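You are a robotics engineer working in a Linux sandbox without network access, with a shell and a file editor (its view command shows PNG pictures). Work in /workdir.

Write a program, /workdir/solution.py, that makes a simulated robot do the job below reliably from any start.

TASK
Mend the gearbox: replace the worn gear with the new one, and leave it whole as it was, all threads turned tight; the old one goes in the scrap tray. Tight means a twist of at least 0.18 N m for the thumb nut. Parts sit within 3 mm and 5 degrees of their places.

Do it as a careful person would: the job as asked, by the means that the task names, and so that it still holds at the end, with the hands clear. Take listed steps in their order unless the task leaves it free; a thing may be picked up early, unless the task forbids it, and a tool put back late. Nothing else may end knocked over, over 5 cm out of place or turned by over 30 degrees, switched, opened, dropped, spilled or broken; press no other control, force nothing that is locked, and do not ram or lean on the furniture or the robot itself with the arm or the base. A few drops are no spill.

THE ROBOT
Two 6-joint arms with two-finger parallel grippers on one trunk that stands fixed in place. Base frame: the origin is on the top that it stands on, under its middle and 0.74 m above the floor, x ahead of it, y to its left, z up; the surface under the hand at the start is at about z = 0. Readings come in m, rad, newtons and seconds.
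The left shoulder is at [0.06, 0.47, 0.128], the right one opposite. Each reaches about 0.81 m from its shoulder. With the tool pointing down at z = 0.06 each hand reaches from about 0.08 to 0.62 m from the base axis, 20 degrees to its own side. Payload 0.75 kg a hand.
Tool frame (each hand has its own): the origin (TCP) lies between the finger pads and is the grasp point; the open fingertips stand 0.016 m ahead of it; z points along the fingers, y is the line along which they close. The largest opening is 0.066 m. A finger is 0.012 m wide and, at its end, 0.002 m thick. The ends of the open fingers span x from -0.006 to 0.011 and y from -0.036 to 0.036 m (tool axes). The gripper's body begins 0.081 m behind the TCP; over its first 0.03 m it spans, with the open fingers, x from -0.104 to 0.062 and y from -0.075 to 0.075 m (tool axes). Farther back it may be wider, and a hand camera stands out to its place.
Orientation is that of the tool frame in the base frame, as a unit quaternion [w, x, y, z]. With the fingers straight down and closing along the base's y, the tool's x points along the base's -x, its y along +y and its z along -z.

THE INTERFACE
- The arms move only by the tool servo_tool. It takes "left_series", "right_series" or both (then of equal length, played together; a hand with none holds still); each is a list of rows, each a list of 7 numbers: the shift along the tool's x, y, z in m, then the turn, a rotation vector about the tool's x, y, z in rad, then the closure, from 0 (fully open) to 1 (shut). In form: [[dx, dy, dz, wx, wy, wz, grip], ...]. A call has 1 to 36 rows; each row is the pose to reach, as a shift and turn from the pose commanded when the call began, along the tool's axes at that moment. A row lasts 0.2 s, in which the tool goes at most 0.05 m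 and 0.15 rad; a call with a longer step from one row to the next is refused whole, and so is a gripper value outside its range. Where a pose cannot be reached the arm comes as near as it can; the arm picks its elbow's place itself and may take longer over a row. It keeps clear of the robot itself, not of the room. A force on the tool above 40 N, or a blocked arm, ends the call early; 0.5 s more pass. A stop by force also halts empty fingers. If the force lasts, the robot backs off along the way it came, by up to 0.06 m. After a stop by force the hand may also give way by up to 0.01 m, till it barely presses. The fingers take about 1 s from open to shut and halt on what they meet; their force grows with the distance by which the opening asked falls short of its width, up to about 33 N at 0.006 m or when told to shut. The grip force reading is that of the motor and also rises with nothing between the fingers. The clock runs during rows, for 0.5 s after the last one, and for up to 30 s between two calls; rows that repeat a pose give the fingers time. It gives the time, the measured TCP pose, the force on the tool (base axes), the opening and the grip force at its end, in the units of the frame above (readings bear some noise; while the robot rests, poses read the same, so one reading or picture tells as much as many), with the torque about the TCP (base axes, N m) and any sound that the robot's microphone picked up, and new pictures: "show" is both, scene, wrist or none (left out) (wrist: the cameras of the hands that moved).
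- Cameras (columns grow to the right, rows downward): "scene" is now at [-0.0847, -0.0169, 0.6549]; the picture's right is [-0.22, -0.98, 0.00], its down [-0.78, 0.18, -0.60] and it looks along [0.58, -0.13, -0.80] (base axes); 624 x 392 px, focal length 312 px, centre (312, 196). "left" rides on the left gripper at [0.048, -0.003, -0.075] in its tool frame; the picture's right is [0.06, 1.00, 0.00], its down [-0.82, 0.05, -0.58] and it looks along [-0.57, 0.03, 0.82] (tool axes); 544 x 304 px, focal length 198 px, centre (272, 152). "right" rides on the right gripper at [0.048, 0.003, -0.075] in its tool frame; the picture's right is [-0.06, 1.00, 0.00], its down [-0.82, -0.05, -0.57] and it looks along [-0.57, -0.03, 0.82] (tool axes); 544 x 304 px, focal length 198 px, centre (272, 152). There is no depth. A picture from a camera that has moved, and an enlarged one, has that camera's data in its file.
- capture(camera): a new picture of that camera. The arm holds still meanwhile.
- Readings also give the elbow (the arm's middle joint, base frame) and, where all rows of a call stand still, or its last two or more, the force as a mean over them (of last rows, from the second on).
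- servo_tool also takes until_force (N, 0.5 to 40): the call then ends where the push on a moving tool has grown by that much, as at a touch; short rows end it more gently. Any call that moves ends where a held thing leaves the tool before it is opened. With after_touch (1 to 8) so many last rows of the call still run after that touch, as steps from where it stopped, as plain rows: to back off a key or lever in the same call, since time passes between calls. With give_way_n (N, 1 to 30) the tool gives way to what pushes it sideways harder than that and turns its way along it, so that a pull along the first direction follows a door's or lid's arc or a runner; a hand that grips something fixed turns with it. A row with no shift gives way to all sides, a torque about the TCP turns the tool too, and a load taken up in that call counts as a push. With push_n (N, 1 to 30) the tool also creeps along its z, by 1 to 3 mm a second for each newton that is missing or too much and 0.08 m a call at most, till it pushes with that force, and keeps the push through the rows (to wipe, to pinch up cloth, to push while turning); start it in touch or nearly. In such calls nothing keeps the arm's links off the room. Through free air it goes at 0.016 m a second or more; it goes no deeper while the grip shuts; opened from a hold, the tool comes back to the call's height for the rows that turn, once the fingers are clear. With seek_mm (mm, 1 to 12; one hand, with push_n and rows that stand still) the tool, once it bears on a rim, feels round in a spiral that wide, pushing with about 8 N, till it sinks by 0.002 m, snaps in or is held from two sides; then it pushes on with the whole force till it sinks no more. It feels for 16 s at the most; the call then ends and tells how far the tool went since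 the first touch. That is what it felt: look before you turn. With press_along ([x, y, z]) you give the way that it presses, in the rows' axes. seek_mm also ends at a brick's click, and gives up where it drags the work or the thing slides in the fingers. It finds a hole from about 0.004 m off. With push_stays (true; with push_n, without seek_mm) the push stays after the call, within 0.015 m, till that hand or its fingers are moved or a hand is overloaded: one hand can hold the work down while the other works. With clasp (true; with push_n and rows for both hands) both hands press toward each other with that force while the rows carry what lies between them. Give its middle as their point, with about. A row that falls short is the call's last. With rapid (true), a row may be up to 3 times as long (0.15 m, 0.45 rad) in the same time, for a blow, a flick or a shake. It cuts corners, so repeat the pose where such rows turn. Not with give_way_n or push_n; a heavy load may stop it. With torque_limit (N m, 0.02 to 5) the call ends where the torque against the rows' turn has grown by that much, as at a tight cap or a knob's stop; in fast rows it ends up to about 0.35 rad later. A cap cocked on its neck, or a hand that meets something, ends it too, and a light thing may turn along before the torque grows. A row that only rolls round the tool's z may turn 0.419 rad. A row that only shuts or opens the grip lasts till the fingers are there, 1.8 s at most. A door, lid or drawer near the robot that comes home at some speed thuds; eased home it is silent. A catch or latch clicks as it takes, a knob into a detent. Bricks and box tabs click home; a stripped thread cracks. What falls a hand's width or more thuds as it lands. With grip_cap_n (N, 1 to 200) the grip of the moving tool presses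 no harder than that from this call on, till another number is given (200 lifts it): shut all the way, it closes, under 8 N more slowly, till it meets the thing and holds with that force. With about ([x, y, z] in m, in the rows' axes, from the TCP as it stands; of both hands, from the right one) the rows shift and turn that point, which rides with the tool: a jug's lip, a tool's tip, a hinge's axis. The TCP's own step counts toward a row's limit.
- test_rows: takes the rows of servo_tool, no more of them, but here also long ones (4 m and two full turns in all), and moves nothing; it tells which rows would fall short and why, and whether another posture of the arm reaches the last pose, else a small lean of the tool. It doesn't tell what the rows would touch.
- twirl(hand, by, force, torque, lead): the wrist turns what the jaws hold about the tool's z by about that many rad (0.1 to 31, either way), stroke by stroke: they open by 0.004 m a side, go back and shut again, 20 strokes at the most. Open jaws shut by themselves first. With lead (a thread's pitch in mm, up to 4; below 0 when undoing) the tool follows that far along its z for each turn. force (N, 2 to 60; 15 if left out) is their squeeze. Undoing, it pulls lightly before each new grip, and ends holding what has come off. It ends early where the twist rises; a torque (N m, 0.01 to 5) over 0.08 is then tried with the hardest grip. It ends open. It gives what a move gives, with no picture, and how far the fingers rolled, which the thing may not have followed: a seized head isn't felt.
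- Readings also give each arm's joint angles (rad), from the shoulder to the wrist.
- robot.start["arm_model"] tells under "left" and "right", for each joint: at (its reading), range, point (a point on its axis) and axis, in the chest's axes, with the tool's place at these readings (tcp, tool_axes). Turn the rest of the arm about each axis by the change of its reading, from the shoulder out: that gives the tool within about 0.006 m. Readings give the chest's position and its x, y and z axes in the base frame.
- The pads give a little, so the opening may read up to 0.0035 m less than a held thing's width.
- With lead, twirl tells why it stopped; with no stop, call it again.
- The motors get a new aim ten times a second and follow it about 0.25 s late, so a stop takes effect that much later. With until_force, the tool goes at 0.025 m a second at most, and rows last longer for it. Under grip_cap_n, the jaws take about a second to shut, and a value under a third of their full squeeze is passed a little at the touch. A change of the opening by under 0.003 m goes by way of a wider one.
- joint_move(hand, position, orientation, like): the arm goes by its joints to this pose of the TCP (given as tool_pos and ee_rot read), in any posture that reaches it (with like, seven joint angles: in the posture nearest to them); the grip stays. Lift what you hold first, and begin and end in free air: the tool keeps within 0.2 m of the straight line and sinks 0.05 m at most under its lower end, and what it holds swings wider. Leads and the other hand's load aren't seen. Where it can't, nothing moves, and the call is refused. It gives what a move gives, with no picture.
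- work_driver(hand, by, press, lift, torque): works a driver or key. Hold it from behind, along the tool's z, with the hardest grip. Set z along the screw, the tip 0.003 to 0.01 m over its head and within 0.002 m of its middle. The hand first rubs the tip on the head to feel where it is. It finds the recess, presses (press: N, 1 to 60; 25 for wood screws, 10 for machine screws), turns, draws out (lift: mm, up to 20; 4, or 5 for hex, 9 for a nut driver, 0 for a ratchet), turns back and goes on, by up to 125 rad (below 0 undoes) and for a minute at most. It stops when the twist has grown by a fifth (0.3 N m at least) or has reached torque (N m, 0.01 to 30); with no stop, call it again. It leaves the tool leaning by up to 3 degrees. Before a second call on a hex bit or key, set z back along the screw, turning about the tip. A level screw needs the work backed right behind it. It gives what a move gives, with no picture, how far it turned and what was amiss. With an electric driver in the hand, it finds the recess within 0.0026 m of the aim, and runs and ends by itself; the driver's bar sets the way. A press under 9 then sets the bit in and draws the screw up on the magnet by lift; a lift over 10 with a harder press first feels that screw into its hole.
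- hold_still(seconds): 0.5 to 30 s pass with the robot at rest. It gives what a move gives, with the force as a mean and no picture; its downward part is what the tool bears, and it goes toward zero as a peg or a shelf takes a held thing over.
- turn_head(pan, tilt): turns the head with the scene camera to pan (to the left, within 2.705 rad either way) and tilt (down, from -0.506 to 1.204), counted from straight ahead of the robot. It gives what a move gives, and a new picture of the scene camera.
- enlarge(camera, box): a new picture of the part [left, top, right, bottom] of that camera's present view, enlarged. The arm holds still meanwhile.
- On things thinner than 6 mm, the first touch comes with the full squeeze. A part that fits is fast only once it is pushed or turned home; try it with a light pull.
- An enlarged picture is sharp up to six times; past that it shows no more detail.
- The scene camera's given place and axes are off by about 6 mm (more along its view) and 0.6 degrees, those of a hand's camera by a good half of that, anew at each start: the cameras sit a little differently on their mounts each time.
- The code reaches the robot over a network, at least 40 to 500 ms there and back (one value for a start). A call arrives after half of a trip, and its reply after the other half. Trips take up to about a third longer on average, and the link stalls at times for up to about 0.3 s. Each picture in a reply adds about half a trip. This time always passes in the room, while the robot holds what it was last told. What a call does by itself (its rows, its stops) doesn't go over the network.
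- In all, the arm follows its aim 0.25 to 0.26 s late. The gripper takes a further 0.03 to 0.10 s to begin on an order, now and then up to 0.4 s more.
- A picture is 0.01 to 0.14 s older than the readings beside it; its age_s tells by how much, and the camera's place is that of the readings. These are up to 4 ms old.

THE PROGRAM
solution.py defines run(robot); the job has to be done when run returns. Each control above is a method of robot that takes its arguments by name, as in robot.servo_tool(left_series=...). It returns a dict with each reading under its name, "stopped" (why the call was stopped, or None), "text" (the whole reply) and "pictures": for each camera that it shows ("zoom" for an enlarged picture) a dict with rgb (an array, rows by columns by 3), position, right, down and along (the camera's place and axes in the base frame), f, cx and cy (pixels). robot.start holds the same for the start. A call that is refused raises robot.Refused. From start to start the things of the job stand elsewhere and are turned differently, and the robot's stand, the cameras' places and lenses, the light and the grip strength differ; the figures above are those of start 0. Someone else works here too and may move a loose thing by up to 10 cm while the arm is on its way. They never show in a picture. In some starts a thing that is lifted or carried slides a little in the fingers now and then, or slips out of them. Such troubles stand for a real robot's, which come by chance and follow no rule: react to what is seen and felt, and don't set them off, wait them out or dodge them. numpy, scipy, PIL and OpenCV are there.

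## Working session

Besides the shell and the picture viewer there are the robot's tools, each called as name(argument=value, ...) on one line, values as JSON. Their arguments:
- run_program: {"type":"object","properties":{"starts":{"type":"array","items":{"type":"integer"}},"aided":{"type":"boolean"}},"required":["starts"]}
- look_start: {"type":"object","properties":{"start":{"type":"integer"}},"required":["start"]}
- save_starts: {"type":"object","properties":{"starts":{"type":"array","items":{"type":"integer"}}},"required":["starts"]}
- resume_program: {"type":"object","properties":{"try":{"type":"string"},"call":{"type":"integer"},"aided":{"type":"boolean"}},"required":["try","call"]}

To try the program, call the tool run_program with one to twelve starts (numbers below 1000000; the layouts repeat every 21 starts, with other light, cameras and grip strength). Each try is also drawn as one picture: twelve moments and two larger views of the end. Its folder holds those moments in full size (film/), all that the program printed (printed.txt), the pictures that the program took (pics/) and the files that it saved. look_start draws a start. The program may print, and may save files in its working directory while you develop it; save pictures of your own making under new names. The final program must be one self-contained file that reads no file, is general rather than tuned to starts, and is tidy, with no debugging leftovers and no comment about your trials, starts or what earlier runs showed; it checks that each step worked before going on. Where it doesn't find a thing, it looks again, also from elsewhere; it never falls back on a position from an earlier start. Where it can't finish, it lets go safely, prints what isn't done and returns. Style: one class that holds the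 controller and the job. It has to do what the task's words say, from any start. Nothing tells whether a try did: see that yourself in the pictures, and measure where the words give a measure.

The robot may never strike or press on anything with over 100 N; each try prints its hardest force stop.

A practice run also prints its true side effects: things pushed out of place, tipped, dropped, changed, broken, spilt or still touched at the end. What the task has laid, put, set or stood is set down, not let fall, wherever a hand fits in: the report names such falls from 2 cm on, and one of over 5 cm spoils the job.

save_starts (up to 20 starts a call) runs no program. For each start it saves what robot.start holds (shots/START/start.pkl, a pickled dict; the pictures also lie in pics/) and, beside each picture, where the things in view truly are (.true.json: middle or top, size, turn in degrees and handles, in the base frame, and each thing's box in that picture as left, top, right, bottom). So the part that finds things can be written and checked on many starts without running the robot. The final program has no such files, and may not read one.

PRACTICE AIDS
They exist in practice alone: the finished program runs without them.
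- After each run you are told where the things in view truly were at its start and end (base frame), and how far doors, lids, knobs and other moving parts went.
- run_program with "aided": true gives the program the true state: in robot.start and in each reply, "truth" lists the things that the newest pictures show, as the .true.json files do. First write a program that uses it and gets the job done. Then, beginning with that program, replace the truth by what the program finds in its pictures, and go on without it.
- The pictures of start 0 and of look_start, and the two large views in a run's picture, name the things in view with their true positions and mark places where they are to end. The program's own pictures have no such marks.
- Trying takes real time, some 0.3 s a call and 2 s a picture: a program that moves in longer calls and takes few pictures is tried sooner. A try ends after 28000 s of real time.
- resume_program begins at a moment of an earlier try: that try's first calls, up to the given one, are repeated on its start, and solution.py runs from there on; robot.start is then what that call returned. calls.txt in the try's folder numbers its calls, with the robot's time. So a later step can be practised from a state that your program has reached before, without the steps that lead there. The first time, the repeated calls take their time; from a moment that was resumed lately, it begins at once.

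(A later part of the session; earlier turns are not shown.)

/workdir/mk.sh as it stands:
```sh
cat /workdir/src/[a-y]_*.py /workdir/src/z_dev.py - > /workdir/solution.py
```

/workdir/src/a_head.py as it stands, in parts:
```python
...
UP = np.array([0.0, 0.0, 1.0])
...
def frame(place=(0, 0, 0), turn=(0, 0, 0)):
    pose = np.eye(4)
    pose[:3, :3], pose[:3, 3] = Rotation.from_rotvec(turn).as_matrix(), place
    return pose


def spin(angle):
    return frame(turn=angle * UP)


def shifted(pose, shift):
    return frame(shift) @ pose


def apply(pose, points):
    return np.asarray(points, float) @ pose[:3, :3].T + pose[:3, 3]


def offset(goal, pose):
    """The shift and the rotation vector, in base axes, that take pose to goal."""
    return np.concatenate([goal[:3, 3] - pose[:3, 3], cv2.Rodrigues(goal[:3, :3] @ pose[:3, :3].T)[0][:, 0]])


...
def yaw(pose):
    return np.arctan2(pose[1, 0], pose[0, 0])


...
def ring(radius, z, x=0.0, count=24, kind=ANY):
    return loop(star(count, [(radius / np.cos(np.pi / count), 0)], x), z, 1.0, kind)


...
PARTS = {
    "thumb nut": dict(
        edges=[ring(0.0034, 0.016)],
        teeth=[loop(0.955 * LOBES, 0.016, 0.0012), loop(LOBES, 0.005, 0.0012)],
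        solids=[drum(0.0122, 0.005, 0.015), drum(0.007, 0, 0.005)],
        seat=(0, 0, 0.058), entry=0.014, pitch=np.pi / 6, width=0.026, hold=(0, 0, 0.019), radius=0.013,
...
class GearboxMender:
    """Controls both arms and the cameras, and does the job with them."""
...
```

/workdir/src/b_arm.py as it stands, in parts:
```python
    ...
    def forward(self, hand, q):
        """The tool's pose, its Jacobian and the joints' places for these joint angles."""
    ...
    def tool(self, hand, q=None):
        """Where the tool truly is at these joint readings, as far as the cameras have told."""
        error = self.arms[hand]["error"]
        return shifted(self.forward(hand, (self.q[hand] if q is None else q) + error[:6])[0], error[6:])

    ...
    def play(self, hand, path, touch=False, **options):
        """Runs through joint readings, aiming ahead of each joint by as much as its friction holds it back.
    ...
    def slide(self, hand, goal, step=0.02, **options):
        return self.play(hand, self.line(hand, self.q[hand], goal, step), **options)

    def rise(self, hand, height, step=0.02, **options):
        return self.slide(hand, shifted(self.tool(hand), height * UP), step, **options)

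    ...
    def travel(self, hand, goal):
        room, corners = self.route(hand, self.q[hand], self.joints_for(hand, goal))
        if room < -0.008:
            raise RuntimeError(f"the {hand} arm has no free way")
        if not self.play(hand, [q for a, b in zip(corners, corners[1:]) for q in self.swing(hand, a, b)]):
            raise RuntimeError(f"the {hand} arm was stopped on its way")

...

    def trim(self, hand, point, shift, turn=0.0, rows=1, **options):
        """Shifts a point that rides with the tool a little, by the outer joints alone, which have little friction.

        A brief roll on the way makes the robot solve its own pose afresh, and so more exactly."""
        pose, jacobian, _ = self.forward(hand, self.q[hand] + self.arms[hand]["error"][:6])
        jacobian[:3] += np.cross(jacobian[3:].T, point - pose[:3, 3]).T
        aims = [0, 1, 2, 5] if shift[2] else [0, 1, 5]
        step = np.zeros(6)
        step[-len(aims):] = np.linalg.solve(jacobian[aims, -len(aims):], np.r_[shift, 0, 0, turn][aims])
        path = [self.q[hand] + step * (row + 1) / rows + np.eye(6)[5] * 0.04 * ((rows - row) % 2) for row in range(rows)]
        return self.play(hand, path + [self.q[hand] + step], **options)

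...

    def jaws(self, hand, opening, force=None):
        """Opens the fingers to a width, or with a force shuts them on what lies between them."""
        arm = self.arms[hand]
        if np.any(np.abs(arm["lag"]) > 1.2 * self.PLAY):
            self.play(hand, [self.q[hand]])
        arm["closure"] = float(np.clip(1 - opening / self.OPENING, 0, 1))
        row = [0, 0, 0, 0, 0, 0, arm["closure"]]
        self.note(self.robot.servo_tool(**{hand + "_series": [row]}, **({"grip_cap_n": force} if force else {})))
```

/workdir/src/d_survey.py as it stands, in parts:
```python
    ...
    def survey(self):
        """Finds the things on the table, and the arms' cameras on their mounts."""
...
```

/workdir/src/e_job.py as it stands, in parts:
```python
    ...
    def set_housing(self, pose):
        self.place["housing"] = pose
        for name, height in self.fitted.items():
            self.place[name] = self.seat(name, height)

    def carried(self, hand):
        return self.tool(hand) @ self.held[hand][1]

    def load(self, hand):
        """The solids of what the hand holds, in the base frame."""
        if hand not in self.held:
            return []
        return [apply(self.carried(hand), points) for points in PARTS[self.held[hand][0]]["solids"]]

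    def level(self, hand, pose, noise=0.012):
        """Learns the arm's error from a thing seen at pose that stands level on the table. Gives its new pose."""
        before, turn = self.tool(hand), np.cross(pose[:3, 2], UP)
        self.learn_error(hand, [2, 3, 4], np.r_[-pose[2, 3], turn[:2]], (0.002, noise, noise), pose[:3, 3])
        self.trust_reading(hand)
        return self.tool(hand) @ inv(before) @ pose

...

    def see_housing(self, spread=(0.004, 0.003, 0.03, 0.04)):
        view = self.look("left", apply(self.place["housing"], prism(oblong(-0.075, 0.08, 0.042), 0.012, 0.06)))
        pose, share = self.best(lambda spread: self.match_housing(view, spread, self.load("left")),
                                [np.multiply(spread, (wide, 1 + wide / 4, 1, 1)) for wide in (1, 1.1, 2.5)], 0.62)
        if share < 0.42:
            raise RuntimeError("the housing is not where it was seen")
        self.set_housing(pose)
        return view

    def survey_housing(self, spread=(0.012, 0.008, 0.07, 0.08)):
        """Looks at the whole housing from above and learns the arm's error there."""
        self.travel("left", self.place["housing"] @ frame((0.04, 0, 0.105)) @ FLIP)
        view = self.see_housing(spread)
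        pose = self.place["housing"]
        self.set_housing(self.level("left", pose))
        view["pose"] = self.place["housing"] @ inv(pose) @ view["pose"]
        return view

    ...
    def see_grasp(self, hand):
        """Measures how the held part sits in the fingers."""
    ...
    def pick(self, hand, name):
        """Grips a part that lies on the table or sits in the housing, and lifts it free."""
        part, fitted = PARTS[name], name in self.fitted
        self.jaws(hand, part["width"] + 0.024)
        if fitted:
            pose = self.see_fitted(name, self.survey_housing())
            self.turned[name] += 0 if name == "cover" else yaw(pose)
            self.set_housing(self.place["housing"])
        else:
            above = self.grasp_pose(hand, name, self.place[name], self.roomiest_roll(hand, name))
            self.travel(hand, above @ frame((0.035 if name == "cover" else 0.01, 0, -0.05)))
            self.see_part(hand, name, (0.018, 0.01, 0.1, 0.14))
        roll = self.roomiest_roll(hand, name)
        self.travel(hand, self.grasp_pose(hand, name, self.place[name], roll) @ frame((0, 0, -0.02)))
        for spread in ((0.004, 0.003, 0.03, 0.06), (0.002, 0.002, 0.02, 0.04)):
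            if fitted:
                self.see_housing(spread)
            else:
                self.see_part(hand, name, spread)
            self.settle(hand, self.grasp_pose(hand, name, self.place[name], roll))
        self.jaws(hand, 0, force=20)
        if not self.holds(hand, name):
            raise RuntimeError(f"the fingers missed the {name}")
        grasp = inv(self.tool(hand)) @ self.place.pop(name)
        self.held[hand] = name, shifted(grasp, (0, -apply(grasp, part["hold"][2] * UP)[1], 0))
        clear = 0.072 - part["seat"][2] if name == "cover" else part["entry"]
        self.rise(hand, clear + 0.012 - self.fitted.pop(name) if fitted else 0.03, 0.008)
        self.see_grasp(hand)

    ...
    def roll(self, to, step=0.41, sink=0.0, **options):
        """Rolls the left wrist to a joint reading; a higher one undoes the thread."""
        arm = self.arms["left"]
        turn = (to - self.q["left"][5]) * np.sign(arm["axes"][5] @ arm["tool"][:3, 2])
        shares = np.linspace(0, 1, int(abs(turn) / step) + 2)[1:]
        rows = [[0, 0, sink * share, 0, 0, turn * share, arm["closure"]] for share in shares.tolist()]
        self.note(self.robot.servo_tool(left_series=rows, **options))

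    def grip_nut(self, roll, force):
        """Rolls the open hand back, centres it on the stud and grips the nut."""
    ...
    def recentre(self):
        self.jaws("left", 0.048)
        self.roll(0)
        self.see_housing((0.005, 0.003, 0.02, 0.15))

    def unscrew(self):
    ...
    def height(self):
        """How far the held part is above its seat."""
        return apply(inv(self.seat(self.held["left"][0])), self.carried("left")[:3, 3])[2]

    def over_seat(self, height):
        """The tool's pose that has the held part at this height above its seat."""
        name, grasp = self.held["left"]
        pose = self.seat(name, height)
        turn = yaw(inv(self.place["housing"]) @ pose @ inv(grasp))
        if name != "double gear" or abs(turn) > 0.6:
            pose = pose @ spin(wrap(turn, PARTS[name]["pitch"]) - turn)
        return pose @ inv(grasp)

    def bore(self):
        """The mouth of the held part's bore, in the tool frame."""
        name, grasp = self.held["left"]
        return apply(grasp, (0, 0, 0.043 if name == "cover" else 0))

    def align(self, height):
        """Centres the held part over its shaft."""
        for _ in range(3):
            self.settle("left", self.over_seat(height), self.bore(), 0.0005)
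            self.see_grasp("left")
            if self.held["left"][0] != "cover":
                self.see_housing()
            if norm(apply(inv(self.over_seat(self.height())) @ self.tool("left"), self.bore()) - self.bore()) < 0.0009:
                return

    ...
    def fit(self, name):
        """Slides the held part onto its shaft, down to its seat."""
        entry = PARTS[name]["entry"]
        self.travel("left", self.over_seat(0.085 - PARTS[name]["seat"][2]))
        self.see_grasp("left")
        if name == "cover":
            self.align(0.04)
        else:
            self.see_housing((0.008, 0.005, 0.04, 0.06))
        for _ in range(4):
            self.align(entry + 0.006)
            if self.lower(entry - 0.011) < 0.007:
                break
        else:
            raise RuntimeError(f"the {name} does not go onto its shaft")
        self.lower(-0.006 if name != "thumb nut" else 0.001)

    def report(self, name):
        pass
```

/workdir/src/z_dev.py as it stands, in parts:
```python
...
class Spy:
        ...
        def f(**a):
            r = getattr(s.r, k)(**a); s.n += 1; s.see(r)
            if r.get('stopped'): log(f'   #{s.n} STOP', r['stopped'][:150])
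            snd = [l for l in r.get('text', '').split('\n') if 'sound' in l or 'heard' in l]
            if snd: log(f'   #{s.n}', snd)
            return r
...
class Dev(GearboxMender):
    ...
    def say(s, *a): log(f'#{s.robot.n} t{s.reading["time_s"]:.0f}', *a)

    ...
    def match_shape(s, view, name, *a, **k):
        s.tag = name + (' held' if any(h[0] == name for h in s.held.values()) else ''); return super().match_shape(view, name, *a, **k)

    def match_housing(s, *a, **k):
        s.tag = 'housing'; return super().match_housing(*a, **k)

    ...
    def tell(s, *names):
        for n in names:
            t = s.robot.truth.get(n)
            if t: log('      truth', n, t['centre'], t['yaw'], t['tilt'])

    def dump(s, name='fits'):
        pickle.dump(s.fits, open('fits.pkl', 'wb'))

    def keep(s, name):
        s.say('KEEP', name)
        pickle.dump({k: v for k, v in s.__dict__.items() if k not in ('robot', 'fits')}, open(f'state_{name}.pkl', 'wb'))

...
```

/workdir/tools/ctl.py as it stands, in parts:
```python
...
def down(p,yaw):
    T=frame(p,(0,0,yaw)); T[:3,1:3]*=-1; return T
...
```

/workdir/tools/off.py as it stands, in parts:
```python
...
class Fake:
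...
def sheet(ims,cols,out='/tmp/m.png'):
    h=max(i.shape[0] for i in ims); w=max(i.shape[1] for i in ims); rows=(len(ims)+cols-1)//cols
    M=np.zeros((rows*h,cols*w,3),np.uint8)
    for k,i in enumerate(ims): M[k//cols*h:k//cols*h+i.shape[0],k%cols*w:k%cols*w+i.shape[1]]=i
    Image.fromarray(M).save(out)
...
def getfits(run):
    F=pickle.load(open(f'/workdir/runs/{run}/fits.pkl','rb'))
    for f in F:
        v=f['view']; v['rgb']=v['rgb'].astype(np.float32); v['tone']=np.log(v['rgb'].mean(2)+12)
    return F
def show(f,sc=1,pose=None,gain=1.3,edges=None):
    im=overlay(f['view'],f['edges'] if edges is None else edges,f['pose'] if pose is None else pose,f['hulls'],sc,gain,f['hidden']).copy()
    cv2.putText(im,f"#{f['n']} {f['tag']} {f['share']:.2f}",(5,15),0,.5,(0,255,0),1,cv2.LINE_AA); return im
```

```bash
cd /workdir; for r in 021_start0 021_start101; do echo == $r; sed -n '/grasp thumb/,$p' runs/$r/log.txt | cut -c1-330 | grep -v -E 'route|   fit '; done
```

```text
== 021_start0
#94 t186    grasp thumb nut [-1.69 -0.08 17.4 ] axis [0.12 0.08] gap 0.0243
#95 t187    settle 1 [-0.25  0.33  1.35] [0.1  0.5  0.14]
#96 t187    grasp thumb nut [-1.68 -0.09 17.43] axis [0.03 0.12] gap 0.0243
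#103 t194    settle 6 [-0.08 -0.4  -1.59] [-0.04 -0.41  0.23]
#104 t194    grasp thumb nut [-1.67 -0.07 17.42] axis [0.02 0.09] gap 0.0243
#105 t194    at thumb nut [-0.57  0.14 19.  ] [0.78 0.05 0.23] F [-0.1, 0.5, -0.4] T [-0.01, 0.05, 0.03]
      truth thumb nut [0.388, 0.048, 0.084] 101.0 3
      truth gear cover [0.389, 0.05, 0.035] 135.0 0
{'name': 'thumb nut', 'centre': [0.388, 0.048, 0.084], 'size': [0.026, 0.026, 0.016], 'yaw': 101.0, 'tilt': 3, 'foot_top_z': [0.075, 0.093]}
#108 t198    settle 3 [-0.3   0.15 -0.32] [-0.05  0.56  0.38]
#109 t200    at thumb nut [-0.51  3.45 14.4 ] [0.36 0.27 0.34] F [0.1, -0.9, 1.3] T [-0.04, 0.01, 0.03]
      truth thumb nut [0.386, 0.045, 0.079] 101.0 3
      truth gear cover [0.389, 0.05, 0.035] 135.0 0
time_s: 217.2
left_tool_pos: [0.3823, 0.0501, 0.0871]
left_ee_rot: [0.02, 0.268, 0.963, 0.022]
left_ft_force: [5.0, -4.1, 5.6]
left_mean force: [-0.5, 0.0, 5.88]
left_torque: [-0.01, -0.07, -0.04]
left_finger_gap: 0.0243
left_grip_force: 19.5
left_joint angles: [0.939, 0.663, 0.0, 1.047, -0.059, 1.429, 0.403]
left_elbow: [0.1982, 0.2826, 0.3288]
right_tool_pos: [0.3865, -0.4136, 0.3434]
right_ee_rot: [0.006, -0.091, 0.996, 0.013]
right_ft_force: [-0.2, -0.6, -0.2]
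right_mean force: [0.09, 0.03, -0.02]
right_torque: [-0.01, 0.02, 0.01]
right_finger_gap: 0.066
right_grip_force: 0.0
right_joint angles: [0.155, -0.03, 0.0, 1.213, 0.026, 1.946, -0.016]
right_elbow: [0.1106, -0.4616, 0.4296]
left joints allow a turn about the tool's z of: [3.316, -2.618]
the left tool went since the first touch: [-0.0033, 0.0014, -0.0003]
chest position: [-0.0, 0.0001, 0.1277]
chest axes: [[1.0, 0.0, 0.0001], 
#111 t217    at thumb nut [ 2.63  3.73 13.92] [0.29 1.67 0.62] F [5.0, -4.1, 5.6] T [-0.01, -0.07, -0.04]
      truth thumb nut [0.383, 0.047, 0.079] 102.0 4
      truth gear cover [0.389, 0.05, 0.035] 135.0 0
#113 t217    grasp thumb nut [-1.43 -0.05 17.18] axis [-0.79 -0.29] gap 0.0243
#114 t217    at thumb nut [ 3.08  4.   14.56] [0.33 0.63 0.93] F [5.0, -4.1, 5.6] T [-0.01, -0.07, -0.04]
#118 t223    settle 3 [ 0.17 -0.09 -1.26] [ 0.23  0.09 -0.27]
#119 t223    grasp thumb nut [-1.4   0.02 17.19] axis [-0.89 -0.53] gap 0.0243
#123 t227    settle 3 [0.04 0.26 0.99] [-0.04 -0.31  0.35]
#124 t227    grasp thumb nut [-1.38  0.02 17.2 ] axis [-0.98 -0.54] gap 0.0243
#133 t236    settle 8 [ 1.75 -1.37  0.41] [-0.52 -0.51 -0.08]
#134 t236    grasp thumb nut [-1.35 -0.   17.14] axis [-0.94 -0.5 ] gap 0.0243
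#136 t239    at thumb nut [-1.27  0.66 13.29] [-0.03  2.21 -0.53] F [-1.8, 1.0, 11.6] T [0.12, 0.07, 0.07]
      truth thumb nut [0.388, 0.045, 0.079] 100.0 6
      truth gear cover [0.389, 0.05, 0.035] 135.0 0
#138 t241    at thumb nut [-2.08  1.01 13.33] [ 0.34  3.75 -0.35] F [-0.5, 0.0, 11.5] T [0.08, 0.05, 0.02]
      truth thumb nut [0.388, 0.045, 0.079] 100.0 7
      truth gear cover [0.389, 0.05, 0.035] 135.0 0
#139 t241 KEEP on
#140 t245    roll -2.9 -2.903 gap 0.0246 F [-5.0, 3.2, 8.8] T [0.16, 0.02, 0.08] at [ 5.82  7.09 80.59]
      truth thumb nut [0.378, 0.046, 0.072] -86.0 22
      truth gear cover [0.389, 0.05, 0.035] 135.0 0
#147 t253    settle 3 [-0.11 -0.77  1.36] [-0.53  0.46  0.05]
#148 t257 FAIL the fingers missed the thumb nut
== 021_start101
#106 t213    grasp thumb nut [ 0.64  0.1  17.95] axis [-0.24  0.32] gap 0.0248
#114 t221    settle 8 [ 0.13 -0.09  0.9 ] [-0.32  0.65  0.16]
#115 t221    grasp thumb nut [ 0.66  0.1  17.84] axis [-0.11  0.45] gap 0.0248
#124 t230    settle 8 [ 0.78 -0.9   1.74] [-0.7   0.98 -0.3 ]
#125 t230    grasp thumb nut [ 0.68  0.11 17.83] axis [-0.19  0.53] gap 0.0248
#127 t233    settle 1 [-0.23  0.03  1.37] [-0.32  1.31 -0.17]
#128 t233    grasp thumb nut [ 0.65  0.08 17.89] axis [-0.19  0.48] gap 0.0248
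#129 t233    at thumb nut [ 1.27  0.38 21.85] [ 1.74 -0.97  0.27] F [0.0, 1.0, -0.4] T [-0.04, 0.03, 0.01]
      truth thumb nut [0.387, 0.049, 0.087] 102.0 1
      truth gear cover [0.389, 0.049, 0.035] 135.0 0
{'name': 'thumb nut', 'centre': [0.387, 0.049, 0.087], 'size': [0.026, 0.026, 0.016], 'yaw': 102.0, 'tilt': 1, 'foot_top_z': [0.079, 0.095]}
#131 t236    settle 2 [-0.67  0.2   0.01] [-0.52  0.69  0.23]
#132 t237    at thumb nut [ 0.92  3.43 13.76] [0.85 0.11 0.22] F [2.2, -2.8, 3.7] T [0.07, 0.01, 0.01]
      truth thumb nut [0.386, 0.047, 0.079] 102.0 1
      truth gear cover [0.389, 0.049, 0.035] 135.0 0
time_s: 254.9
left_tool_pos: [0.3692, 0.0442, 0.0829]
left_ee_rot: [-0.003, 0.321, 0.947, -0.017]
left_ft_force: [2.8, -2.4, 0.0]
left_mean force: [-0.26, 0.21, 5.83]
left_torque: [0.06, 0.01, -0.02]
left_finger_gap: 0.0248
left_grip_force: 19.3
left_joint angles: [0.93, 0.644, 0.0, 1.094, 0.031, 1.391, 0.271]
left_elbow: [0.1948, 0.2864, 0.3314]
right_tool_pos: [0.3861, -0.4123, 0.3438]
right_ee_rot: [0.005, -0.092, 0.996, 0.015]
right_ft_force: [0.8, 0.5, -0.1]
right_mean force: [0.03, -0.02, -0.06]
right_torque: [0.02, -0.03, 0.0]
right_finger_gap: 0.066
right_grip_force: 0.0
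right_joint angles: [0.155, -0.028, 0.0, 1.21, 0.033, 1.95, -0.017]
right_elbow: [0.1111, -0.4603, 0.4285]
left joints allow a turn about the tool's z of: [3.316, -2.793]
the left tool went since the first touch: [-0.0155, -0.0018, -0.0068]
chest position: [0.0001, -0.0, 0.1278]
chest axes: [[1.0, 0.0, 0.0], [0.0
#134 t255    at thumb nut [12.17 13.96  7.02] [ 0.62  0.21 -0.52] F [2.8, -2.4, 0.0] T [0.06, 0.01, -0.02]
      truth thumb nut [0.371, 0.045, 0.072] 101.0 1
      truth gear cover [0.389, 0.049, 0.035] 135.0 0
#136 t255    grasp thumb nut [ 0.79  0.11 17.72] axis [-0.42  0.38] gap 0.0248
#137 t255    at thumb nut [12.72 11.86  4.45] [-0.4   1.27 -0.53] F [2.8, -2.4, 0.0] T [0.06, 0.01, -0.02]
#146 t266    settle 8 [-0.63  0.77  0.93] [ 0.85 -0.22  0.24]
#147 t266    grasp thumb nut [ 0.83  0.16 17.69] axis [-0.54  0.21] gap 0.0248
#149 t269    at thumb nut [-1.99  1.03 14.37] [ 1.82 -0.46 -0.6 ] F [-0.6, 0.0, 13.8] T [0.15, 0.12, -0.02]
      truth thumb nut [0.389, 0.046, 0.079] 101.0 3
      truth gear cover [0.389, 0.049, 0.035] 135.0 0
#151 t271    at thumb nut [-4.41  1.63 14.45] [ 2.25  1.34 -0.55] F [-1.7, -0.7, 10.2] T [0.17, 0.05, 0.02]
      truth thumb nut [0.391, 0.044, 0.079] 101.0 1
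      truth gear cover [0.389, 0.049, 0.035] 135.0 0
#152 t271 KEEP on
#153 t274    roll -2.9 -2.896 gap 0.0248 F [-2.2, 0.0, 7.2] T [0.12, 0.06, 0.03] at [-2.58  7.39 86.38]
      truth thumb nut [0.386, 0.039, 0.075] -80.0 4
      truth gear cover [0.389, 0.049, 0.035] 135.0 0
#160 t282    settle 3 [0.59 0.08 0.  ] [ 0.48 -0.51  0.07]
#161 t284 KEEP grip0
   #162 STOP stopped in row 14 (left hand): the held thing left the tool; the commanded pose is now the measured one
#162 t287    roll -2.9 -0.43 gap 0.0131 F [-0.7, 0.2, -0.9] T [-0.01, -0.01, -0.02] at [-1.24  2.47 83.43]
      truth thumb nut [0.375, 0.066, 0.068] 87.0 16
      truth gear cover [0.388, 0.05, 0.035] 135.0 0
time_s: 286.8
left_tool_pos: [0.3857, 0.0451, 0.0824]
left_ee_rot: [0.001, 0.625, 0.781, 0.003]
left_ft_force: [-0.7, 0.2, -0.9]
left_torque: [-0.01, -0.01, -0.02]
left_finger_gap: 0.0131
left_grip_force: 0.0
left_joint angles: [0.918, 0.695, 0.0, 1.004, -0.005, 1.442, -0.429]
left_elbow: [0.2052, 0.2803, 0.3189]
right_tool_pos: [0.3862, -0.4123, 0.3438]
right_ee_rot: [0.005, -0.092, 0.996, 0.015]
right_ft_force: [0.3, 0.2, -0.4]
right_torque: [0.03, 0.0, -0.01]
right_finger_gap: 0.066
right_grip_force: 0.1
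right_joint angles: [0.155, -0.028, 0.0, 1.21, 0.033, 1.95, -0.017]
right_elbow: [0.111
#163 t287 KEEP down
#172 t296    settle 4 [-0.42 -0.17 -0.16] [ 0.33 -0.9  -0.13]
#173 t298 FAIL the fingers missed the thumb nut
```

```bash
cd /workdir; sed -n '/grasp thumb/,/#109/p' runs/021_start0/log.txt | cut -c1-150 | grep -v -E 'route'; cat > /tmp/t3.py <<'E'
exec(open('/workdir/tools/off.py').read())
ims=[]
for run,a,b in (('021_start0',104,105),('021_start101',128,129),('019_start22',327,328)):
    F=getfits(run); fa=[f for f in F if f['n']==a][-1]; fb=[f for f in F if f['n']==b][-1]
    ims.append(show(fa,1,fb['pose'],edges=np.vstack([ring(.004,.058),ring(.003,.060),ring(.003,.068),ring(.002,.072)]))); ims.append(show(fb,1))
    print(fa['view']['f'],fa['view']['centre'],fb['view']['f'],fb['view']['centre'])
sheet(ims,2)
E
python3 /tmp/t3.py
```

```text
#94 t186    grasp thumb nut [-1.69 -0.08 17.4 ] axis [0.12 0.08] gap 0.0243
#95 t187    settle 1 [-0.25  0.33  1.35] [0.1  0.5  0.14]
#96 t187    fit thumb nut held [-0.01  0.   -0.03] [ 0.04 -0.09 -0.22] 0.95
#96 t187    grasp thumb nut [-1.68 -0.09 17.43] axis [0.03 0.12] gap 0.0243
#97 t187    fit housing [-0.27 -0.48 -0.5 ] [-2.18 -0.22  0.14] 0.9
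#103 t194    settle 6 [-0.08 -0.4  -1.59] [-0.04 -0.41  0.23]
#104 t194    fit thumb nut held [ 0.02 -0.    0.02] [-0.03 -0.01  0.04] 0.97
#104 t194    grasp thumb nut [-1.67 -0.07 17.42] axis [0.02 0.09] gap 0.0243
#105 t194    fit housing [ 0.3  -0.39 -0.54] [-1.04  0.12  0.05] 0.79
#105 t194    at thumb nut [-0.57  0.14 19.  ] [0.78 0.05 0.23] F [-0.1, 0.5, -0.4] T [-0.01, 0.05, 0.03]
      truth thumb nut [0.388, 0.048, 0.084] 101.0 3
      truth gear cover [0.389, 0.05, 0.035] 135.0 0
{'name': 'thumb nut', 'centre': [0.388, 0.048, 0.084], 'size': [0.026, 0.026, 0.016], 'yaw': 101.0, 'tilt': 3, 'foot_top_z': [0.075, 0.093]}
#108 t198    settle 3 [-0.3   0.15 -0.32] [-0.05  0.56  0.38]
#109 t200    at thumb nut [-0.51  3.45 14.4 ] [0.36 0.27 0.34] F [0.1, -0.9, 1.3] T [-0.04, 0.01, 0.03]
#113 t217    grasp thumb nut [-1.43 -0.05 17.18] axis [-0.79 -0.29] gap 0.0243
#114 t217    fit housing [-0.14  0.71  2.18] [-0.13 -0.73  0.33] 0.62
#114 t217    fit housing [-0.24 -0.59 -0.35] [-0.43  0.15 -0.02] 0.73
#114 t217    at thumb nut [ 3.08  4.   14.56] [0.33 0.63 0.93] F [5.0, -4.1, 5.6] T [-0.01, -0.07, -0.04]
#118 t223    settle 3 [ 0.17 -0.09 -1.26] [ 0.23  0.09 -0.27]
#119 t223    fit thumb nut held [ 0.   -0.02 -0.02] [-0.24 -0.11  0.16] 0.95
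#119 t223    grasp thumb nut [-1.4   0.02 17.19] axis [-0.89 -0.53] gap 0.0243
#120 t223    fit housing [-0.39 -0.   -0.11] [-1.81 -0.32 -0.01] 0.81
#123 t227    settle 3 [0.04 0.26 0.99] [-0.04 -0.31  0.35]
#124 t227    fit thumb nut held [ 0.01  0.   -0.01] [-0.01 -0.09  0.04] 0.91
#124 t227    grasp thumb nut [-1.38  0.02 17.2 ] axis [-0.98 -0.54] gap 0.0243
#125 t227    fit housing [0.7  0.85 1.75] [-0.01 -0.23  0.19] 0.62
#133 t236    settle 8 [ 1.75 -1.37  0.41] [-0.52 -0.51 -0.08]
#134 t236    fit thumb nut held [0.04 0.02 0.06] [ 0.04  0.04 -0.07] 0.96
#134 t236    grasp thumb nut [-1.35 -0.   17.14] axis [-0.94 -0.5 ] gap 0.0243
#135 t236    fit housing [-0.44 -0.2  -0.27] [ 0.32 -0.3   0.12] 0.62
#136 t239    at thumb nut [-1.27  0.66 13.29] [-0.03  2.21 -0.53] F [-1.8, 1.0, 11.6] T [0.12, 0.07, 0.07]
      truth thumb nut [0.388, 0.045, 0.079] 100.0 6
      truth gear cover [0.389, 0.05, 0.035] 135.0 0
#138 t241    at thumb nut [-2.08  1.01 13.33] [ 0.34  3.75 -0.35] F [-0.5, 0.0, 11.5] T [0.08, 0.05, 0.02]
      truth thumb nut [0.388, 0.045, 0.079] 100.0 7
      truth gear cover [0.389, 0.05, 0.035] 135.0 0
#139 t241 KEEP on
#140 t245    roll -2.9 -2.903 gap 0.0246 F [-5.0, 3.2, 8.8] T [0.16, 0.02, 0.08] at [ 5.82  7.09 80.59]
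      truth thumb nut [0.378, 0.046, 0.072] -86.0 22
      truth gear cover [0.389, 0.05, 0.035] 135.0 0
#147 t253    settle 3 [-0.11 -0.77  1.36] [-0.53  0.46  0.05]
#148 t257 FAIL the fingers missed the thumb nut
940.2 [243.5 204.2] 291.8 [215.2 224.1]
898.1 [251.6 231.4] 296.4 [215.1 227.6]
904.8 [315.4 261.7] 302.4 [230.8 232.2]
```

View /tmp/m.png

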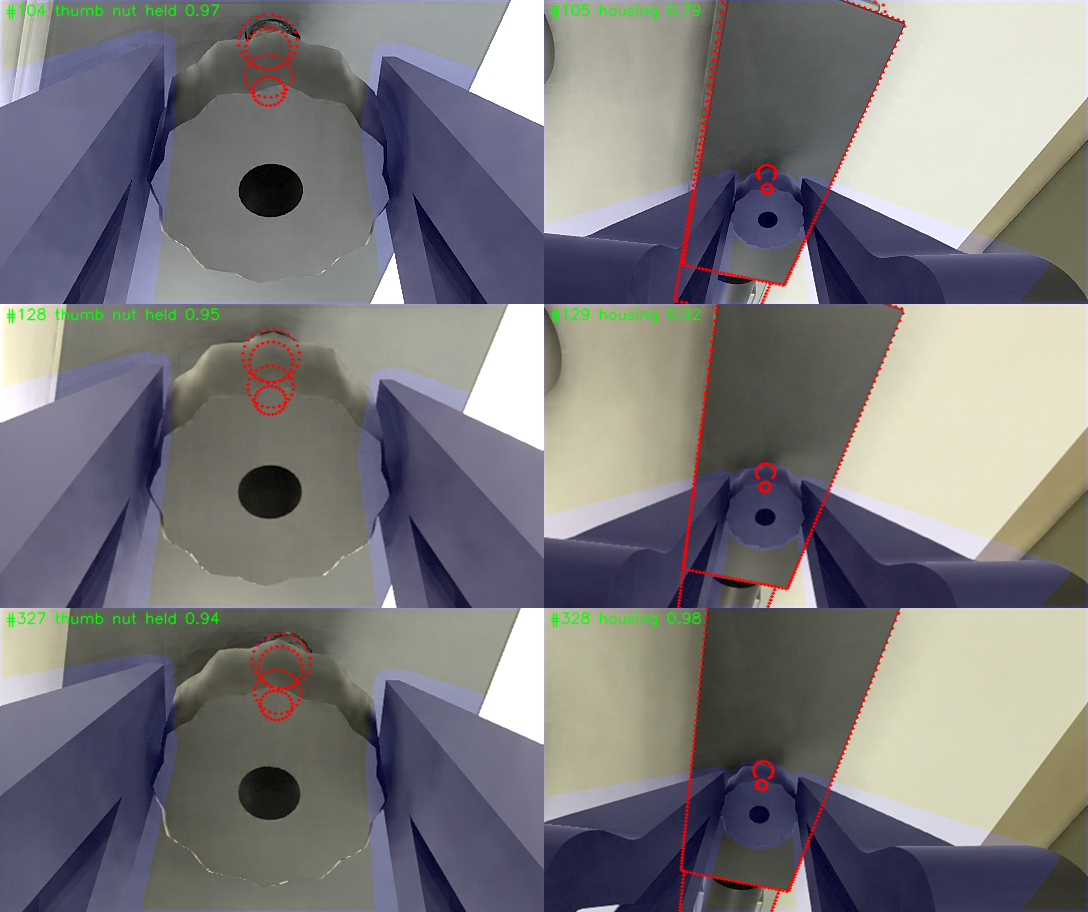

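```bash
cd /workdir; cat > /tmp/t4.py <<'E'
exec(open('/workdir/tools/off.py').read())
st=pickle.load(open(glob.glob('/workdir/runs/017_start22/scene.pkl')[0],'rb'))['start']
m=GearboxMender(Fake(st)); ims=[]
for run in ('021_start0','021_start101','019_start22'):
    F=getfits(run); held=None; last=-1
    for f in F:
        if f['tag'].endswith('held'): held=f
        if f['tag']=='housing' and held and held['n']==f['n']-1 and f['n']!=last:
            last=f['n']; name=held['tag'][:-5]; m.fitted=f['fitted']; P=f['pose']
            N,_=m.match_shape(held['view'],name,held['pose'],(.002,.004,.02,.05))
            c=apply(P,(0,0,.05)); m.place['housing']=frame(c-.05*UP,yaw(P)*UP)
            H,sh=m.match_housing(f['view'],(.004,.004,.003,.04),f['hidden'])
            seat=np.array(PARTS[name]['seat'])
            print(run,f['n'],name,'free',((apply(inv(P),N[:3,3])-seat)*1e3).round(1),np.degrees(offset(inv(spin(yaw(P)))@P,np.eye(4))[3:5]).round(1),round(f['share'],2),'pinned',((apply(inv(H),N[:3,3])-seat)*1e3).round(1),round(sh,2))
            if (run,f['n']) in (('021_start0',105),('021_start101',129)):
                ims.append(show(held,1,H,edges=np.vstack([ring(.004,.058),ring(.003,.060),ring(.002,.072)]))); ims.append(show(f,1,H))
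sheet(ims,2)
E
python3 /tmp/t4.py
```

```text
021_start0 97 thumb nut free [ 0.8 -1.3 21.8] [-2.2 -0.2] 0.9 pinned [ 0.7 -0.3 21.2] 0.98
021_start0 105 thumb nut free [-0.6  0.  19. ] [-3.2 -0.1] 0.79 pinned [-0.6  1.3 18. ] 0.9
021_start0 114 thumb nut free [ 2.8  3.3 11.9] [-3.3 -0.8] 0.62 pinned [2.6 3.9 9.8] 0.69
021_start0 120 thumb nut free [ 0.5 -1.3 18.8] [-5.4 -0.2] 0.81 pinned [-0.2  0.8 17.1] 0.86
021_start0 125 thumb nut free [-0.4 -1.2 19.2] [-5.4 -0.5] 0.62 pinned [-3.4  0.7 16.8] 0.7
021_start0 135 thumb nut free [-1.5  0.2 20.7] [-5.1 -0.7] 0.62 pinned [-5.2  1.7 17.6] 0.71
021_start101 116 thumb nut free [-1.3 -0.5 20.9] [-0.4  0.1] 0.93 pinned [-1.1 -0.3 20.9] 0.9
021_start101 126 thumb nut free [-1.7 -0.4 21.5] [-0.1  0. ] 0.91 pinned [-1.6 -0.3 21.5] 0.92
021_start101 129 thumb nut free [ 1.2  0.6 21.9] [-0.9 -0. ] 0.92 pinned [ 1.2  1.1 21.6] 0.75
021_start101 137 thumb nut free [10.1 14.2  4.5] [ 0.2 -1.1] 0.67 pinned [ 9.9 13.8  5.9] 0.54
021_start101 148 thumb nut free [ 0.6  0.7 24. ] [-2.3 -0.5] 0.85 pinned [-0.2  1.8 23.1] 0.83
019_start22 212 new gear free [ 0.3 -0.7 72.4] [-0.1 -0.6] 0.67 pinned [-2.2 -0.6 72. ] 0.71
019_start22 218 new gear free [-2.3  0.2 38.3] [-0.3  0.3] 0.71 pinned [-2.1  0.4 38.4] 0.66
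019_start22 222 new gear free [ 0.  -0.5 38.1] [-0.3  0.6] 0.72 pinned [ 0.4 -0.3 38.3] 0.69
019_start22 242 double gear free [-1.6  0.4 72.6] [-0.2 -0.2] 0.78 pinned [-1.9  0.7 72.4] 0.75
019_start22 251 double gear free [ 0.4 -0.1 60.6] [-0.3 -0.2] 0.76 pinned [ 0.2  0.2 60.6] 0.72
019_start22 316 thumb nut free [-2.6 -0.1 28.9] [-0.7 -0.1] 0.94 pinned [-2.6  0.3 28.7] 0.78
019_start22 324 thumb nut free [-0.5 -0.7 19.3] [-1.  -0.3] 0.9 pinned [-0.5 -0.3 19.1] 0.92
019_start22 328 thumb nut free [-1.2 -0.3 17.5] [-1.  -0.4] 0.98 pinned [-1.7  0.1 17.2] 0.93
019_start22 336 thumb nut free [-0.1  0.8 18.6] [-1.2 -0.3] 0.92 pinned [-0.7  1.3 18.4] 0.93
019_start22 342 thumb nut free [-2.4 -0.7 18.3] [-1.2 -0.7] 0.93 pinned [-3.4 -0.1 17.7] 0.91
019_start22 347 thumb nut free [-0.7  0.1 17.2] [-1.3 -0.5] 0.92 pinned [-1.3  0.6 16.8] 0.82
019_start22 351 thumb nut free [-1.7 -0.4 17.4] [-1.3 -0.4] 0.88 pinned [-2.   0.1 17. ] 0.93
019_start22 362 thumb nut free [-0.4  0.2 17.4] [-1.3 -0.5] 0.89 pinned [-1.   0.7 16.9] 0.94
019_start22 372 thumb nut free [-1.8  0.2 17.5] [-1.3 -0.5] 0.87 pinned [-3.1  0.7 17.1] 0.77
```

View /tmp/m.png

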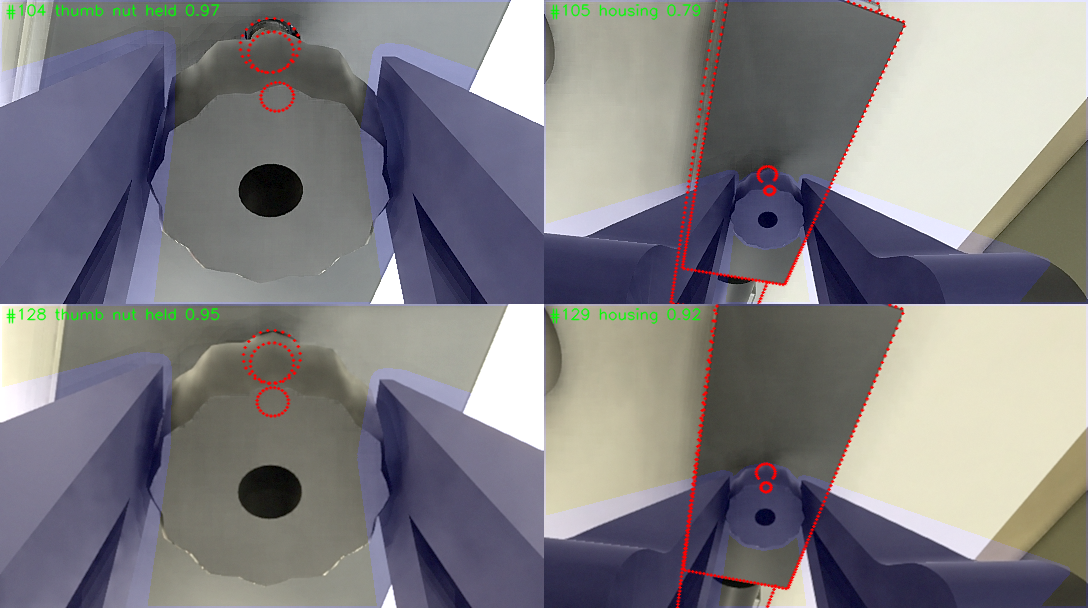

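```bash
cd /workdir; python3 - <<'E'
import re
p='src/b_arm.py'; s=open(p).read()
a=s.index('    def trim('); b=s.index('    def jaws(')
s=s[:a]+'''    def trim(self, hand, point, shift, turn=0.0, lifter=2, **options):
        """Shifts a point that rides with the tool a little: sideways by the wrist, which has little friction,
        and up or down by one more joint.

        A brief roll on the way makes the robot solve its own pose afresh, and so more exactly."""
        pose, jacobian, _ = self.forward(hand, self.q[hand] + self.arms[hand]["error"][:6])
        jacobian[:3] += np.cross(jacobian[3:].T, point - pose[:3, 3]).T
        aims, joints = ([0, 1, 2, 5], [lifter, 3, 4, 5]) if shift[2] else ([0, 1, 5], [3, 4, 5])
        step, rows = np.zeros(6), int(abs(shift[2]) / 0.004) + 1
        step[joints] = np.linalg.solve(jacobian[np.ix_(aims, joints)], np.r_[shift, 0, 0, turn][aims])
        path = [self.q[hand] + step * (row + 1) / rows + np.eye(6)[5] * 0.04 * ((rows - row) % 2) for row in range(rows)]
        return self.play(hand, path + [self.q[hand] + step], **options)

    def settle(self, hand, goal, point=(0, 0, 0), within=0.0008, leeway=0.002):
        """Brings the tool to goal, most exactly at a point given in the tool frame. Leeway is that of the height."""
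        for attempt in range(8):
            pose = self.tool(hand)
            miss, turn = apply(goal, point) - apply(pose, point), offset(goal, pose)[3:]
            miss[2] *= abs(miss[2]) > leeway * (0.75 if attempt < 4 else 2)
            if attempt < 2 and (norm(miss[:2]) > 0.004 or abs(miss[2]) > 0.008 or norm(turn[:2]) > 0.025):
                self.slide(hand, goal, 0.012)
            elif norm(miss[:2]) > within or abs(miss[2]) > leeway or abs(turn[2]) > 0.02:
                self.trim(hand, apply(pose, point), miss * (1, 1, 0.7), turn[2])
            else:
                break

'''+s[b:]
open(p,'w').write(s)

p='src/e_job.py'; s=open(p).read()
s=s.replace('def see_housing(self, spread=(0.004, 0.003, 0.03, 0.04)):','def see_housing(self, spread=(0.004, 0.003, 0.002, 0.04)):')
s=s.replace('''        self.set_housing(self.level("left", pose))
''','''        seen = self.level("left", pose)
        self.set_housing(frame(apply(seen, 0.04 * UP) - 0.04 * UP, yaw(seen) * UP))
''')
s=s.replace('''        view["pose"] = self.place["housing"] @ inv(pose) @ view["pose"]''','''        view["pose"] = self.place["housing"] @ inv(pose) @ view["pose"]''')
s=s.replace('''        for spread in ((0.004, 0.003, 0.03, 0.06), (0.002, 0.002, 0.02, 0.04)):
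            if fitted:
                self.see_housing(spread)''','''        for spread in ((0.004, 0.003, 0.03, 0.06), (0.002, 0.002, 0.02, 0.04)):
            if fitted:
                self.see_housing()''')
s=s.replace('self.see_housing((0.005, 0.003, 0.02, 0.15))','self.see_housing((0.005, 0.003, 0.002, 0.15))')
s=s.replace('self.see_housing((0.008, 0.005, 0.04, 0.06))','self.see_housing((0.008, 0.005, 0.002, 0.06))')
s=s.replace('''        turn = yaw(inv(self.place["housing"]) @ pose @ inv(grasp))
''','''        turn = yaw(inv(self.place["housing"]) @ pose @ inv(grasp)) - (np.pi / 2 if name == "thumb nut" else 0)
''')
a=s.index('    def align('); b=s.index('    def report(')
s=s[:a]+'''    def align(self, height, aside=(0, 0, 0)):
        """Centres the held part over its shaft, or over a point a little aside of it."""
        for _ in range(3):
            self.settle("left", shifted(self.over_seat(height), aside), self.bore(), 0.0005, 0.0028)
            self.see_grasp("left")
            if self.held["left"][0] != "cover":
                self.see_housing()
            miss = apply(self.over_seat(height), self.bore()) + aside - apply(self.tool("left"), self.bore())
            if norm(miss[:2]) < 0.0007:
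                return
        self.settle("left", shifted(self.over_seat(height), aside), self.bore(), 0.0005, 0.0028)

    def lower(self, height):
        """Lowers the held part along its shaft, and tells how far it stays above this height.

        A short way is left to the shoulder, whose turn moves the tool almost straight down."""
        way = (height - self.height()) * UP
        if norm(way) < 0.02:
            self.trim("left", apply(self.tool("left"), self.bore()), way, lifter=1, touch=True)
        else:
            self.slide("left", shifted(self.tool("left"), way), 0.006, touch=True)
        self.report(self.held["left"][0])
        return self.height() - height

    def enter(self):
        """Gets the held part's bore onto its shaft."""
        name = self.held["left"][0]
        entry = PARTS[name]["entry"]
        for x, y in ((0, 0), (0, 0), (1, 0), (-1, 0), (0, 1), (0, -1)):
            self.align(entry + 0.006, 0.0015 * self.place["housing"][:3, :2] @ (x, y))
            for _ in range(2):
                if self.lower(entry - 0.009) < 0.0055:
                    return
            self.rise("left", entry + 0.008 - self.height(), 0.008)
        raise RuntimeError(f"the {name} does not go onto its shaft")

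    def fit(self, name):
        """Slides the held part onto its shaft, down to its seat."""
        self.travel("left", self.over_seat(0.085 - PARTS[name]["seat"][2]))
        self.see_grasp("left")
        if name == "cover":
            self.align(0.04)
        else:
            self.see_housing((0.008, 0.005, 0.002, 0.06))
        self.enter()
        self.lower(-0.006 if name != "thumb nut" else 0.001)

'''+s[b:]
open(p,'w').write(s)
E
sh mk.sh <<'E'
def run(robot):
    s = Dev(robot)
    name = 'thumb nut'
    def T(): 
        r = s.robot.capture(camera='left'); s.tell('thumb nut', 'gear cover')
    try:
        s.survey(); s.unscrew(); s.pick('left', name)
        s.travel("left", s.over_seat(0.027)); s.see_grasp('left'); s.see_housing((0.008, 0.005, 0.002, 0.06))
        for k in range(3):
            s.enter(); T(); s.see_housing(); s.report(name)
            if k < 2: s.rise('left', .02, .008)
        s.lower(0.001); T(); s.keep('on')
        s.roll(-2.9, .3, .002); T(); s.place[name] = s.carried('left'); del s.held['left']; s.fitted[name] = .005
        for k in range(9):
            s.grip_nut(2.9, 8); s.keep(f'grip{k}')
            s.roll(-2.9, .3, .001, torque_limit=.1); st = s.reading['stopped']; T()
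            if st: break
            s.fitted[name] = max(0, s.fitted[name] - .0009)
        s.keep('down'); s.fitted[name] = 0
        s.recentre(); s.grip_nut(0, 25); s.keep('tight')
        for k in range(25):
            s.roll(s.q['left'][5] - .03); T()
            if abs(s.reading['left_torque'][2]) > .4: break
        s.recentre(); T(); s.rise('left', .04)
    except RuntimeError as e:
        s.say('FAIL', e); print('FAIL', e)
    finally:
        s.dump()
E
```

```text
(no output)
```

run_program(starts=[0,101], aided=true)

```text
start 0: the program ran to its end; ended at 348 s after 256 calls; force stops 0; side effects: drive nut is still touched; picture: runs/022_start0/film.png
truly, at the start (base frame, m): gear middle [0.204, 0.034, 0.013], turned -172.0 degrees; gear cover middle [0.389, 0.049, 0.035], turned 135.0 degrees; thumb nut middle [0.389, 0.049, 0.066], turned 135.0 degrees; scrap tray top [0.541, -0.136, 0.004], turned 118.0 degrees; paper cup middle [0.279, -0.039, 0.056], turned 120.0 degrees; leaflet middle [0.202, -0.226, 0.133], turned 136.0 degrees; drive housing middle [0.418, 0.02, 0.036], turned 135.0 degrees; scrap tray middle [0.541, -0.136, 0.014], turned 118.0 degrees
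truly, at the end (base frame, m): gear middle [0.204, 0.034, 0.013], turned -172.0 degrees; gear cover middle [0.388, 0.05, 0.035], turned 135.0 degrees; thumb nut middle [0.387, 0.049, 0.086], turned -171.0 degrees; scrap tray top [0.541, -0.136, 0.004], turned 118.0 degrees; drive housing middle [0.418, 0.021, 0.036], turned 135.0 degrees; paper cup middle [0.279, -0.039, 0.056], turned 120.0 degrees; scrap tray middle [0.541, -0.136, 0.014], turned 118.0 degrees; leaflet middle [0.202, -0.226, 0.133], turned 136.0 degrees
FAIL the thumb nut does not go onto its shaft

start 101: the program ran to its end; ended at 350 s after 244 calls; force stops 0; side effects: drive nut is still touched; picture: runs/022_start101/film.png
truly, at the start (base frame, m): gear middle [0.267, 0.212, 0.02], turned -47.0 degrees; gear cover middle [0.389, 0.049, 0.035], turned 135.0 degrees; thumb nut middle [0.389, 0.049, 0.066], turned 135.0 degrees; scrap tray top [0.549, -0.146, 0.004], turned 120.0 degrees; paper cup middle [0.279, -0.039, 0.056], turned 120.0 degrees; leaflet middle [0.184, -0.22, 0.133], turned 136.0 degrees; drive housing middle [0.418, 0.02, 0.036], turned 135.0 degrees; scrap tray middle [0.549, -0.146, 0.014], turned 120.0 degrees
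truly, at the end (base frame, m): gear middle [0.267, 0.212, 0.02], turned -47.0 degrees; gear cover middle [0.388, 0.05, 0.035], turned 135.0 degrees; thumb nut middle [0.39, 0.05, 0.084], turned -169.0 degrees; scrap tray top [0.549, -0.146, 0.004], turned 120.0 degrees; drive housing middle [0.417, 0.021, 0.036], turned 135.0 degrees; paper cup middle [0.279, -0.039, 0.056], turned 120.0 degrees; scrap tray middle [0.549, -0.146, 0.014], turned 120.0 degrees; leaflet middle [0.184, -0.22, 0.133], turned 136.0 degrees
FAIL the housing is not where it was seen
```

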